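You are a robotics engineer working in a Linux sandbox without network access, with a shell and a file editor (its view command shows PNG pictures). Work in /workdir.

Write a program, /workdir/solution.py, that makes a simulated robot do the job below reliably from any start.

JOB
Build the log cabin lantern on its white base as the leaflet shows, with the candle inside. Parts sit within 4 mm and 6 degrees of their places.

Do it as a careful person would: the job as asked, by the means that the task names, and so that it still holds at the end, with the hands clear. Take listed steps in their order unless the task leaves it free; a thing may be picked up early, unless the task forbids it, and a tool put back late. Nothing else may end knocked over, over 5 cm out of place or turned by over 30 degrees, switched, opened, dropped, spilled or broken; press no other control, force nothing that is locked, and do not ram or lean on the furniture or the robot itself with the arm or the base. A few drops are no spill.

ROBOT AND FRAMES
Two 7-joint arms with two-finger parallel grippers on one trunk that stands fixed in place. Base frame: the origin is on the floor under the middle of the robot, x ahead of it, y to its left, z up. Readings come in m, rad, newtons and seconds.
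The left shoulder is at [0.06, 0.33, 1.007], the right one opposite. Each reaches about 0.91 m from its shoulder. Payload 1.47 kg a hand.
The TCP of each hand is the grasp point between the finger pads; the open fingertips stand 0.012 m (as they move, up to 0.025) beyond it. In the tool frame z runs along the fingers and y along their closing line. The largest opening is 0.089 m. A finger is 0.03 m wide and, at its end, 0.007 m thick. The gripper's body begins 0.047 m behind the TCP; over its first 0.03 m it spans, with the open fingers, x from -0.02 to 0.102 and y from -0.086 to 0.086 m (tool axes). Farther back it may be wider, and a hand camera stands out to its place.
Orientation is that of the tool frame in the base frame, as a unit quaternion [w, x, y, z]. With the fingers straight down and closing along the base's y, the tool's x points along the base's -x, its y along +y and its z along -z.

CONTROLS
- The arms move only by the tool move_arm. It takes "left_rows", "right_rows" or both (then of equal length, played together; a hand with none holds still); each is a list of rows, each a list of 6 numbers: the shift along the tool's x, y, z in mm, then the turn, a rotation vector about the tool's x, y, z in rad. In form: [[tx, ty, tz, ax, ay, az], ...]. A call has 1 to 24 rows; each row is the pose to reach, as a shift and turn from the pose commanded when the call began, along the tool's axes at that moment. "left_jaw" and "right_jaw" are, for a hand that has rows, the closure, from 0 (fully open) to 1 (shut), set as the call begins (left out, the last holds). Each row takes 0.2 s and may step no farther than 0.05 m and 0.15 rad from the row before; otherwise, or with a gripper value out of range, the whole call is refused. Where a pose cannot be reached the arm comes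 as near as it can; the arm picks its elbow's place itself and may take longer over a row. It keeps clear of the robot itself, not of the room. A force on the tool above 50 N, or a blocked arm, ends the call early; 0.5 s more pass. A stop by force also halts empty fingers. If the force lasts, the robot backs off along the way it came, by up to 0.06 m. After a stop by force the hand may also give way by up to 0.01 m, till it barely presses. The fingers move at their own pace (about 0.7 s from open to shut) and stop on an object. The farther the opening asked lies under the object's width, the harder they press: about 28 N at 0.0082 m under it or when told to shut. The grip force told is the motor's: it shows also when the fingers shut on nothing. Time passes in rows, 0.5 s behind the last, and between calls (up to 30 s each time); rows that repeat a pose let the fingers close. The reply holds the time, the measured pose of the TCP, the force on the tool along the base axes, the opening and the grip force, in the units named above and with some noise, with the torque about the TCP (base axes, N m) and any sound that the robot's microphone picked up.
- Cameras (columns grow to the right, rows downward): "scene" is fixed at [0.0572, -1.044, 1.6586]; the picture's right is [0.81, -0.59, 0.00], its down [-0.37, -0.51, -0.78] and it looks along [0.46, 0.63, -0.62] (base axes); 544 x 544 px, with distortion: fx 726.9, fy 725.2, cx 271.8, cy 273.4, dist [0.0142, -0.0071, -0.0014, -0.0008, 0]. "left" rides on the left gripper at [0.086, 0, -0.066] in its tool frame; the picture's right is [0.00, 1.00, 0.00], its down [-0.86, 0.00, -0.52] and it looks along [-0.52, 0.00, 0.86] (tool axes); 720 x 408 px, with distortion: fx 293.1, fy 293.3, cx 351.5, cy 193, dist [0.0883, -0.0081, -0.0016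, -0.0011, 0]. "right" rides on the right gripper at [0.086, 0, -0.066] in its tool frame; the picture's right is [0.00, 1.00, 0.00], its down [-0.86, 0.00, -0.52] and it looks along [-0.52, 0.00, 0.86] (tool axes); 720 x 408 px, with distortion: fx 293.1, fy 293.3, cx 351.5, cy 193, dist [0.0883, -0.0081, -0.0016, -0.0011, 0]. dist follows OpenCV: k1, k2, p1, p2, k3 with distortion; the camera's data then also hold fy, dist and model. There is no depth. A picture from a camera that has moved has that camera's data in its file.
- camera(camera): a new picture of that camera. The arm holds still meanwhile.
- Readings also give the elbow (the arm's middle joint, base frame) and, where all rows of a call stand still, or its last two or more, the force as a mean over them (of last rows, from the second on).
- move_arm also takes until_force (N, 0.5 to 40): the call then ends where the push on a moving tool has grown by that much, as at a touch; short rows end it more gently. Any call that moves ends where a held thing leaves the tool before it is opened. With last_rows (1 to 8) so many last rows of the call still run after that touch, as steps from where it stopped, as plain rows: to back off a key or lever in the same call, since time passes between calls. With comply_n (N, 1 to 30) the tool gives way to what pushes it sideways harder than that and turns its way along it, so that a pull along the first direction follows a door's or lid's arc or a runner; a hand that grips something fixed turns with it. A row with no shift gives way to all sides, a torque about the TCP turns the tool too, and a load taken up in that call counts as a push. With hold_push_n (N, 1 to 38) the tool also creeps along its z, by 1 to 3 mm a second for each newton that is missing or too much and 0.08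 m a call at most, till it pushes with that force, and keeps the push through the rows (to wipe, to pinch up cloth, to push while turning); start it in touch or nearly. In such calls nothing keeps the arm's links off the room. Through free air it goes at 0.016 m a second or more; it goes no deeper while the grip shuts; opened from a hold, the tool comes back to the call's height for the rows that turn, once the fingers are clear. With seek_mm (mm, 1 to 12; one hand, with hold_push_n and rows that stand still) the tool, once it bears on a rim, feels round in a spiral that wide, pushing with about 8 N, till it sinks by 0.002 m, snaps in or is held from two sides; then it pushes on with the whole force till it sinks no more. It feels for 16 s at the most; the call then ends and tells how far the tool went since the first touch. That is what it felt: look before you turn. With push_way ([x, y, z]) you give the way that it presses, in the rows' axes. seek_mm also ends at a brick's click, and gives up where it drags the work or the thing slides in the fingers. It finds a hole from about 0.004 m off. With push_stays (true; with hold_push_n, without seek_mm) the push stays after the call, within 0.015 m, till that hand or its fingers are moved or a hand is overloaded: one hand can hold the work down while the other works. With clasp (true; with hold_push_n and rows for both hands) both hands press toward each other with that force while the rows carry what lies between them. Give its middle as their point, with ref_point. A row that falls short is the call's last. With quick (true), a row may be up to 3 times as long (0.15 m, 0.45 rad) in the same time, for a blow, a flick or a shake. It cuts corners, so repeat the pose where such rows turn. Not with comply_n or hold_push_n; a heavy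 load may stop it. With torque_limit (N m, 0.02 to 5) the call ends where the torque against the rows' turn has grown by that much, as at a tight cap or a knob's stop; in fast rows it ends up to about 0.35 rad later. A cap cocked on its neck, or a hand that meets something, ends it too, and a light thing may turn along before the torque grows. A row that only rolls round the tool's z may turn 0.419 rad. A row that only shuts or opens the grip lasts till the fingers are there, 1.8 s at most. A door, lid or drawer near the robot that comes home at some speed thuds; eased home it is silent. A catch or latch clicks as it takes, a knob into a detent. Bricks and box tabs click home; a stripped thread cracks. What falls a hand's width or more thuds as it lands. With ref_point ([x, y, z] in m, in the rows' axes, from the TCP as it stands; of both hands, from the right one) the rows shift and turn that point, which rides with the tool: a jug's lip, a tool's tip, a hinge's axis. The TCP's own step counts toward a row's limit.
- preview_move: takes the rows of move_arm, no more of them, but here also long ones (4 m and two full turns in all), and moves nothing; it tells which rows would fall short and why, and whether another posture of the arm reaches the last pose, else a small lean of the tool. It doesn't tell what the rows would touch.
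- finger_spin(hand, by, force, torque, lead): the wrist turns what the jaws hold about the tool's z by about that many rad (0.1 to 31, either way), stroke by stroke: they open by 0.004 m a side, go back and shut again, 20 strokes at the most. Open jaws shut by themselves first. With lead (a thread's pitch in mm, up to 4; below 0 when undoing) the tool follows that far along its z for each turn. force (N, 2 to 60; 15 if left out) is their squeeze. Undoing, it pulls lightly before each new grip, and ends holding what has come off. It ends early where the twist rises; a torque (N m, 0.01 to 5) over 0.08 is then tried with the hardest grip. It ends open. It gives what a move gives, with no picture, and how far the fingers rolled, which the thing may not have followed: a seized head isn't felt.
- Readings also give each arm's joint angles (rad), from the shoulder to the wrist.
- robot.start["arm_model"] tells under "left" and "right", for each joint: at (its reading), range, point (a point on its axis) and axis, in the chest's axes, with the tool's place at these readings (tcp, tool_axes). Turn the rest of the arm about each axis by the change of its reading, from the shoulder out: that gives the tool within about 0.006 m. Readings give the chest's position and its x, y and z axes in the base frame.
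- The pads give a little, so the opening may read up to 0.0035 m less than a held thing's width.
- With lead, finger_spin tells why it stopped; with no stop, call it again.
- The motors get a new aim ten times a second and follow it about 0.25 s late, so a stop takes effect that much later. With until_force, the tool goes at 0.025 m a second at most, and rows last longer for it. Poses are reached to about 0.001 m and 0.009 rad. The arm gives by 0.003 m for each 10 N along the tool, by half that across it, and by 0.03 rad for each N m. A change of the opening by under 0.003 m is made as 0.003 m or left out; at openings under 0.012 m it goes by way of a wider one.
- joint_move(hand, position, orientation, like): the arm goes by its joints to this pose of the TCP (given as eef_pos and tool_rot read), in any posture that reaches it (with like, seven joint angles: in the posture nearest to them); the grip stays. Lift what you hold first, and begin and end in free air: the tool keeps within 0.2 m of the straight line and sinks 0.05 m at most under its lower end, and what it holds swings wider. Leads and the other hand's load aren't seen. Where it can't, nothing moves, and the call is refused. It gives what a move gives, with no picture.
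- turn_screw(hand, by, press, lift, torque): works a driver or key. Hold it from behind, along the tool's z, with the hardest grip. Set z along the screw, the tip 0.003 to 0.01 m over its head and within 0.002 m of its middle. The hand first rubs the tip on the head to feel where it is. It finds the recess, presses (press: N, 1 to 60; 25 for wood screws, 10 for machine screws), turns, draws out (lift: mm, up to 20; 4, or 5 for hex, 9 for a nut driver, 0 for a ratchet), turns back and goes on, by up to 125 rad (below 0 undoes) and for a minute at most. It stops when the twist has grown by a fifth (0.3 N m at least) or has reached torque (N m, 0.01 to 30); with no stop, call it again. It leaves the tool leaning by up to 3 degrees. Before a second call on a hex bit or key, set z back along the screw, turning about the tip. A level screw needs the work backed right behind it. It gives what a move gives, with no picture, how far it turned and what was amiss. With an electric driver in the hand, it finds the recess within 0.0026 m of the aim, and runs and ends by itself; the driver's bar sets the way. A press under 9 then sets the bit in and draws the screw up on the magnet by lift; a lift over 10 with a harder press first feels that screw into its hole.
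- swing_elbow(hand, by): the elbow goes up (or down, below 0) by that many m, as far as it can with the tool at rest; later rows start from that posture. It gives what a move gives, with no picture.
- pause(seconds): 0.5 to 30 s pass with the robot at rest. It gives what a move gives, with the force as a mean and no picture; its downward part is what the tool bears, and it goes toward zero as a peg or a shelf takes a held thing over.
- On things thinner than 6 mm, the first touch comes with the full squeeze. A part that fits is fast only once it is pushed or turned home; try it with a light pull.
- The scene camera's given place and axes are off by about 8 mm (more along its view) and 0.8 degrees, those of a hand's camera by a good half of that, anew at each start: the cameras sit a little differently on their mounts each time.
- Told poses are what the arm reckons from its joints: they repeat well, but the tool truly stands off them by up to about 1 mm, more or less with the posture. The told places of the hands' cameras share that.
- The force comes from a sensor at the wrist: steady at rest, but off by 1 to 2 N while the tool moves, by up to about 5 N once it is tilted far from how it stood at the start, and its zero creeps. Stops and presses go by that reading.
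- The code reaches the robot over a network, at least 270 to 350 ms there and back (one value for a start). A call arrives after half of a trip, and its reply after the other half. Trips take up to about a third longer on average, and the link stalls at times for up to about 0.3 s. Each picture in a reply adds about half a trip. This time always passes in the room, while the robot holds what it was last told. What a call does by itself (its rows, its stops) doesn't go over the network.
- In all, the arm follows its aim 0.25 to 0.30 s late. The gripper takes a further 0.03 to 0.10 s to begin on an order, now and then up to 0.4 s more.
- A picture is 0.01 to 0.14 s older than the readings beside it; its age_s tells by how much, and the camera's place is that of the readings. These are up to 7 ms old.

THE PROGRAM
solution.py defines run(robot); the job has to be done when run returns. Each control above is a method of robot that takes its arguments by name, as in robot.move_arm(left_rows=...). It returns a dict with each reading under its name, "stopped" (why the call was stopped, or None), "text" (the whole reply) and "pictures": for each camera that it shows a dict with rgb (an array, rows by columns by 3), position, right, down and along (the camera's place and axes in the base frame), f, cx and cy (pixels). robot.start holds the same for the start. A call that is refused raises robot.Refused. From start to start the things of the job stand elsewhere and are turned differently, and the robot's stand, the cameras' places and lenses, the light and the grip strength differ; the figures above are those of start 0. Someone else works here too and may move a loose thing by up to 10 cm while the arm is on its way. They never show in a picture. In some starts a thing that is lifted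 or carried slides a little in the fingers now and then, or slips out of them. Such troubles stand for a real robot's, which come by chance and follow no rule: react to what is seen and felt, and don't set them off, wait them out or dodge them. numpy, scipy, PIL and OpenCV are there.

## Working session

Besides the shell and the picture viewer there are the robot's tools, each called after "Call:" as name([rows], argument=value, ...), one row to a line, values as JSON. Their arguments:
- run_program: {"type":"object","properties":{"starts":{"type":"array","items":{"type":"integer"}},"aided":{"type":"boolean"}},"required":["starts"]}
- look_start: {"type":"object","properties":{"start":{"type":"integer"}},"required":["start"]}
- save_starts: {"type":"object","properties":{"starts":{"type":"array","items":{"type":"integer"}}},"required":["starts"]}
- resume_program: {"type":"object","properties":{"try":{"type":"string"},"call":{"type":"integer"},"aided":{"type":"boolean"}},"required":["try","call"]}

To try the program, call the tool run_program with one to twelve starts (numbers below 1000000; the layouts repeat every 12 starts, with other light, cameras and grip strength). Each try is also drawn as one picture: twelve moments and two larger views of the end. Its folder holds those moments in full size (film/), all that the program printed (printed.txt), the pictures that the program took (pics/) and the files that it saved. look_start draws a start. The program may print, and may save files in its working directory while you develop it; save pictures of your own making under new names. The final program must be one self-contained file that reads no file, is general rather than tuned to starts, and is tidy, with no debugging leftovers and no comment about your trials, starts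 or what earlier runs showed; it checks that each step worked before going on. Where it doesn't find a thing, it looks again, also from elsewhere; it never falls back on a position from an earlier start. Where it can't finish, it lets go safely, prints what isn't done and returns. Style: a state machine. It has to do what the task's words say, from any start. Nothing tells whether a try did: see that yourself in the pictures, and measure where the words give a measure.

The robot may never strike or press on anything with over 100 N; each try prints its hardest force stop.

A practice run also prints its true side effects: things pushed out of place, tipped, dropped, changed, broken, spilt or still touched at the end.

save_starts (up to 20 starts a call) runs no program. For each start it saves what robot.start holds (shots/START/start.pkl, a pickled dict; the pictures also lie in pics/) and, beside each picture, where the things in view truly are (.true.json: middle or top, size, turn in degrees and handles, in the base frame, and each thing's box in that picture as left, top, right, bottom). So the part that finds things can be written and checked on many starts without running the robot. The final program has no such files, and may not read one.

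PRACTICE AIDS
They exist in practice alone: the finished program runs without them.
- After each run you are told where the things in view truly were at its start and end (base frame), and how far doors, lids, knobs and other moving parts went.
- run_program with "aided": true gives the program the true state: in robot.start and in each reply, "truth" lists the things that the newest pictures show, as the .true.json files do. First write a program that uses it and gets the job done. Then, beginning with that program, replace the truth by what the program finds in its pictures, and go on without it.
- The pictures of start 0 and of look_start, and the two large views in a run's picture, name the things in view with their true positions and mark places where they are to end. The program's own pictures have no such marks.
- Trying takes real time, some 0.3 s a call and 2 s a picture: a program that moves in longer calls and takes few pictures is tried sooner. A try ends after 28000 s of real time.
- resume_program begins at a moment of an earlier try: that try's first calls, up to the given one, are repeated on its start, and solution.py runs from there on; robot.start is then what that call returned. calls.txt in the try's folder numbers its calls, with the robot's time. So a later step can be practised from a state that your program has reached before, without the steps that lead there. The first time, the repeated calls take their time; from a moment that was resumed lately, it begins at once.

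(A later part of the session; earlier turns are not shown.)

```bash
cd /workdir && head -c 1500 runs/006_start7/calls.txt; echo; ls runs/006_start7/pics | head -12; head -c 2500 runs/006_start7/printed.txt; echo; head -c 1500 runs/009_start7/printed.txt
```

```text
1 3.1 s move_arm
2 6.4 s move_arm
3 9.6 s move_arm
4 12.9 s move_arm
5 14.9 s move_arm
6 19.4 s move_arm
7 22.0 s move_arm
8 24.1 s move_arm
9 26.0 s pause
10 26.3 s camera
11 30.7 s move_arm
12 33.4 s move_arm
13 35.2 s move_arm
14 35.6 s camera
15 36.8 s move_arm
16 39.5 s move_arm
17 39.8 s camera
18 42.8 s move_arm
19 45.5 s move_arm
20 49.8 s move_arm
21 52.4 s move_arm
22 54.5 s move_arm
23 56.1 s move_arm
24 58.2 s move_arm
25 59.7 s move_arm
26 61.5 s move_arm
27 64.5 s move_arm
28 69.0 s move_arm
29 71.9 s move_arm
30 74.0 s move_arm
31 75.8 s pause
32 76.1 s camera
33 81.4 s move_arm
34 83.2 s move_arm
35 85.1 s move_arm
36 85.4 s camera
37 88.3 s move_arm
38 89.3 s move_arm
39 89.7 s camera
40 90.9 s move_arm
41 93.5 s move_arm
42 93.8 s camera
43 96.7 s move_arm
44 98.5 s move_arm
45 103.0 s move_arm
46 106.0 s move_arm
47 108.1 s move_arm
48 109.6 s move_arm
49 111.6 s move_arm
50 113.1 s move_arm
51 116.1 s move_arm
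52 119.0 s move_arm
53 123.5 s move_arm
54 126.2 s move_arm
55 128.2 s move_arm
56 130.1 s pause
57 130.5 s camera
58 134.9 s move_arm
59 138.6 s move_arm
60 140.5 s move_arm
61 140.8 s camera
62 142.0 s move_arm
63 144.8 s move_arm
64 145.2 s camera
65 148.0 s move_arm
66 149.8 s move_arm
67 154.2 s move_arm
68 157.9 s move_arm
69 160.0 s move_arm
70 161.8 s move_arm
71 163.8 s move_arm
72 165.6 s move_arm
73 168.7 s move_arm
74 171.3 s move_arm
75 175.8 s move_arm
76 178.4 s move_arm
77 180.5 s move_arm
78 182.3 s pause
79 182.7 s camera
80 187.2 s
000_left.json
000_left.png
000_right.json
000_right.png
000_scene.json
000_scene.png
014_right.json
014_right.png
019_left.json
019_left.png
023_left.json
023_left.png
left go [0.45 0.28 1.  ] err [-0.4  0.4 -0.6] rot [ 0.003 -0.003  0.005] q [0.199, -0.281, -0.065, 2.236, -0.023, 1.183, -1.391] t 3.1 []
left go [0.45 0.28 1.  ] err [-0.1  0.5 -0.6] rot [-0.    -0.002  0.004] q [0.016, -0.279, 0.099, 2.232, 0.028, 1.185, 0.105] t 6.4 []
right go [ 0.45 -0.28  1.  ] err [0.6 0.1 0. ] rot [0.    0.    0.001] q [0.963, -0.382, -0.733, 2.22, -0.269, 1.223, -1.183] t 9.6 []
right go [ 0.45 -0.28  1.  ] err [0.1 0.  0.2] rot [ 0.004 -0.002 -0.002] q [0.686, -0.319, -0.501, 2.229, -0.159, 1.197, 0.267] t 12.9 []
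right go [ 0.594 -0.35   0.855] err [0.6 0.4 0. ] rot [0.002 0.    0.003] q [0.539, 0.419, -0.635, 1.925, 0.314, 0.897, -0.342] t 14.9 []
right go [ 0.594 -0.35   0.765] err [-0.1 -0.4 -0.2] rot [ 0.002 -0.002  0.001] q [0.456, 0.583, -0.524, 1.965, 0.44, 0.705, -0.424] t 19.4 []
force [0.0, 0.0, 0.3]
right go [ 0.594 -0.35   0.765] err [-0.1 -0.4  0.6] rot [ 0.002 -0.004  0.001] q [0.456, 0.581, -0.524, 1.965, 0.44, 0.705, -0.424] t 22.0 []
GRIP 0.0228 28.1 [0.5, -0.2, 1.1]
right go [ 0.594 -0.35   0.885] err [-0.5  0.4 -0.3] rot [ 0.002 -0.002  0.001] q [0.56, 0.367, -0.661, 1.902, 0.274, 0.962, -0.314] t 24.1 []
held 0.0228 [-0.1, 0.0, -0.1] [0.01, -0.02, 0.0]
left go [0.45 0.2  0.92] err [0.  0.3 0.1] rot [ 0.004 -0.003 -0.   ] q [0.377, 0.84, -0.749, 2.203, 1.618, 2.464, -2.883] t 30.7 []
right go [ 0.45 -0.04  0.98] err [-0.2  0.4  0.2] rot [-0.004  0.004  0.006] q [1.014, 0.054, -0.38, 1.943, 0.021, 1.155, 0.62] t 33.4 []
left go [0.45  0.04  0.905] err [0.1 0.  0. ] rot [-0.003 -0.002  0.002] q [0.618, 0.752, -0.534, 2.276, 1.97, 2.206, -2.822] t 35.2 []
right go [ 0.45 -0.04  0.98] err [0.1 0.1 0.1] rot [-0.002  0.006  0.006] q [1.012, 0.054, -0.382, 1.943, 0.023, 1.154, 0.616] t 36.8 []
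right go [ 0.45 -0.04  0.98] err [ 0.3  0.3 -0.1] rot [0.001 0.001 0.003] q [1.033, -0.04, -0.794, 2.381, 1.436, 1.129, -0.709] t 39.5 []
right go [ 0.45 -0.04  0.98] err [-0.2  0.6  0.2] rot [-0.002 -0.004 -0.002] q [1.028, 0.049, -0.393, 1.95, 0.017, 1.145, 0.63] t 42.8 []
left go [0.45 0.2  0.92] err [-0.3  0.   0. ] rot [-0.001 -0.001  0.004] q [0.377, 0.84, -0.747, 2.204, 1.621, 2.464, -2.885] t 45.5 []
left go [0.45 0.28 1.  ] err [-0.3  0.  -0.2] rot [-0.002 -0.002  0.006] q [0.049, -0.279, 0.072, 2.234, 0.023, 1.185, 0.115] t 49.8 []
right go [ 0.594 -0.35   0.885] err [1.3 0.2 0.1] rot [ 0.002 -0.002  0.001] q [0.557, 0.37, -0.658, 1.894, 0.276, 0.965, -0.314] t 52.4 []
right go [ 0.594 -0.35   0.775] err [-0.2 -0.3 -0
left dq 4.24 dt 5.6 err [0.78 0.29] qerr 0.029 None
[-0.981  0.847  1.354  2.176 -2.274  0.476  1.649] ['stopped', 'text', 'taken', 'pictures']
   [0.3, 0, 0, 0, 0, 0] [ 0.955  0.301 -0.698  0.002 -0.     0.001] 1.6
   [0, 0.3, 0, 0, 0, 0] [-0.112 -0.194 -0.006  0.     0.     0.   ] 1.1
   [0, 0, 0.3, 0, 0, 0] [ 0.137 -0.028  0.018  0.     0.     0.   ] 1.1
   [-1, 0, 0, 0, 0, 0] [-0.866  0.263  0.89   0.     0.     0.   ] 1.0
   [0, -1, 0, 0, 0, 0] [-0.149 -0.936 -0.318 -0.003  0.     0.001] 1.1
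   [0, 0, 0, 0.005, 0, 0] [-0.066  0.35  -0.055  0.008  0.001 -0.005] 1.0
   [0, 0, 0, 0, 0, 0.005] [ 0.083 -0.255  0.089  0.003 -0.    -0.001] 1.1
   [0, 0, 0, 0, 0, -0.005] [0. 0. 0. 0. 0. 0.] 1.1
   [0, 0, 0, 0, 0.005, 0] [ 0.     0.     0.    -0.003  0.     0.001] 1.1
   [0, 0, 0, 0, 0, 0] [0. 0. 0. 0. 0. 0.] 1.0
   [0, 20, 0, 0, 0, 0] [-0.002 19.805  0.674  0.002 -0.002 -0.001] 1.1
   [0, -20, 0, 0, 0, 0] [  0.09  -19.223  -0.813  -0.002   0.002   0.001] 1.1
   [0, 0, 20, 0, 0, 0] [-0.009 -0.413 20.398  0.002 -0.     0.001] 1.0
   [0, 0, 0, 0, 0, 0] [-0.196 -0.086 -0.29   0.     0.     0.   ] 1.1
left dq 3.4 dt 4.9 err [0.57 0.14] qerr 0.005 None
[-0.871  0.916  0.712  1.297  0.437  1.261 -1.78 ] ['stopped', 'text', 'taken', 'pictures']
left dq 2.7 dt 4.6 err [0.72 0.43] qerr 0.034 None
[-1.817  1.137  1.76   2.416 -1.702  0.743  0.916] ['stopped', 'text', 'taken', 'pictures']
left dq 1.23 dt 2.9 err [0.67 0.16] qerr 0.045 None
[-2.22   0.491  2.08   2.207 -0.453  1.225  0.079] 
```

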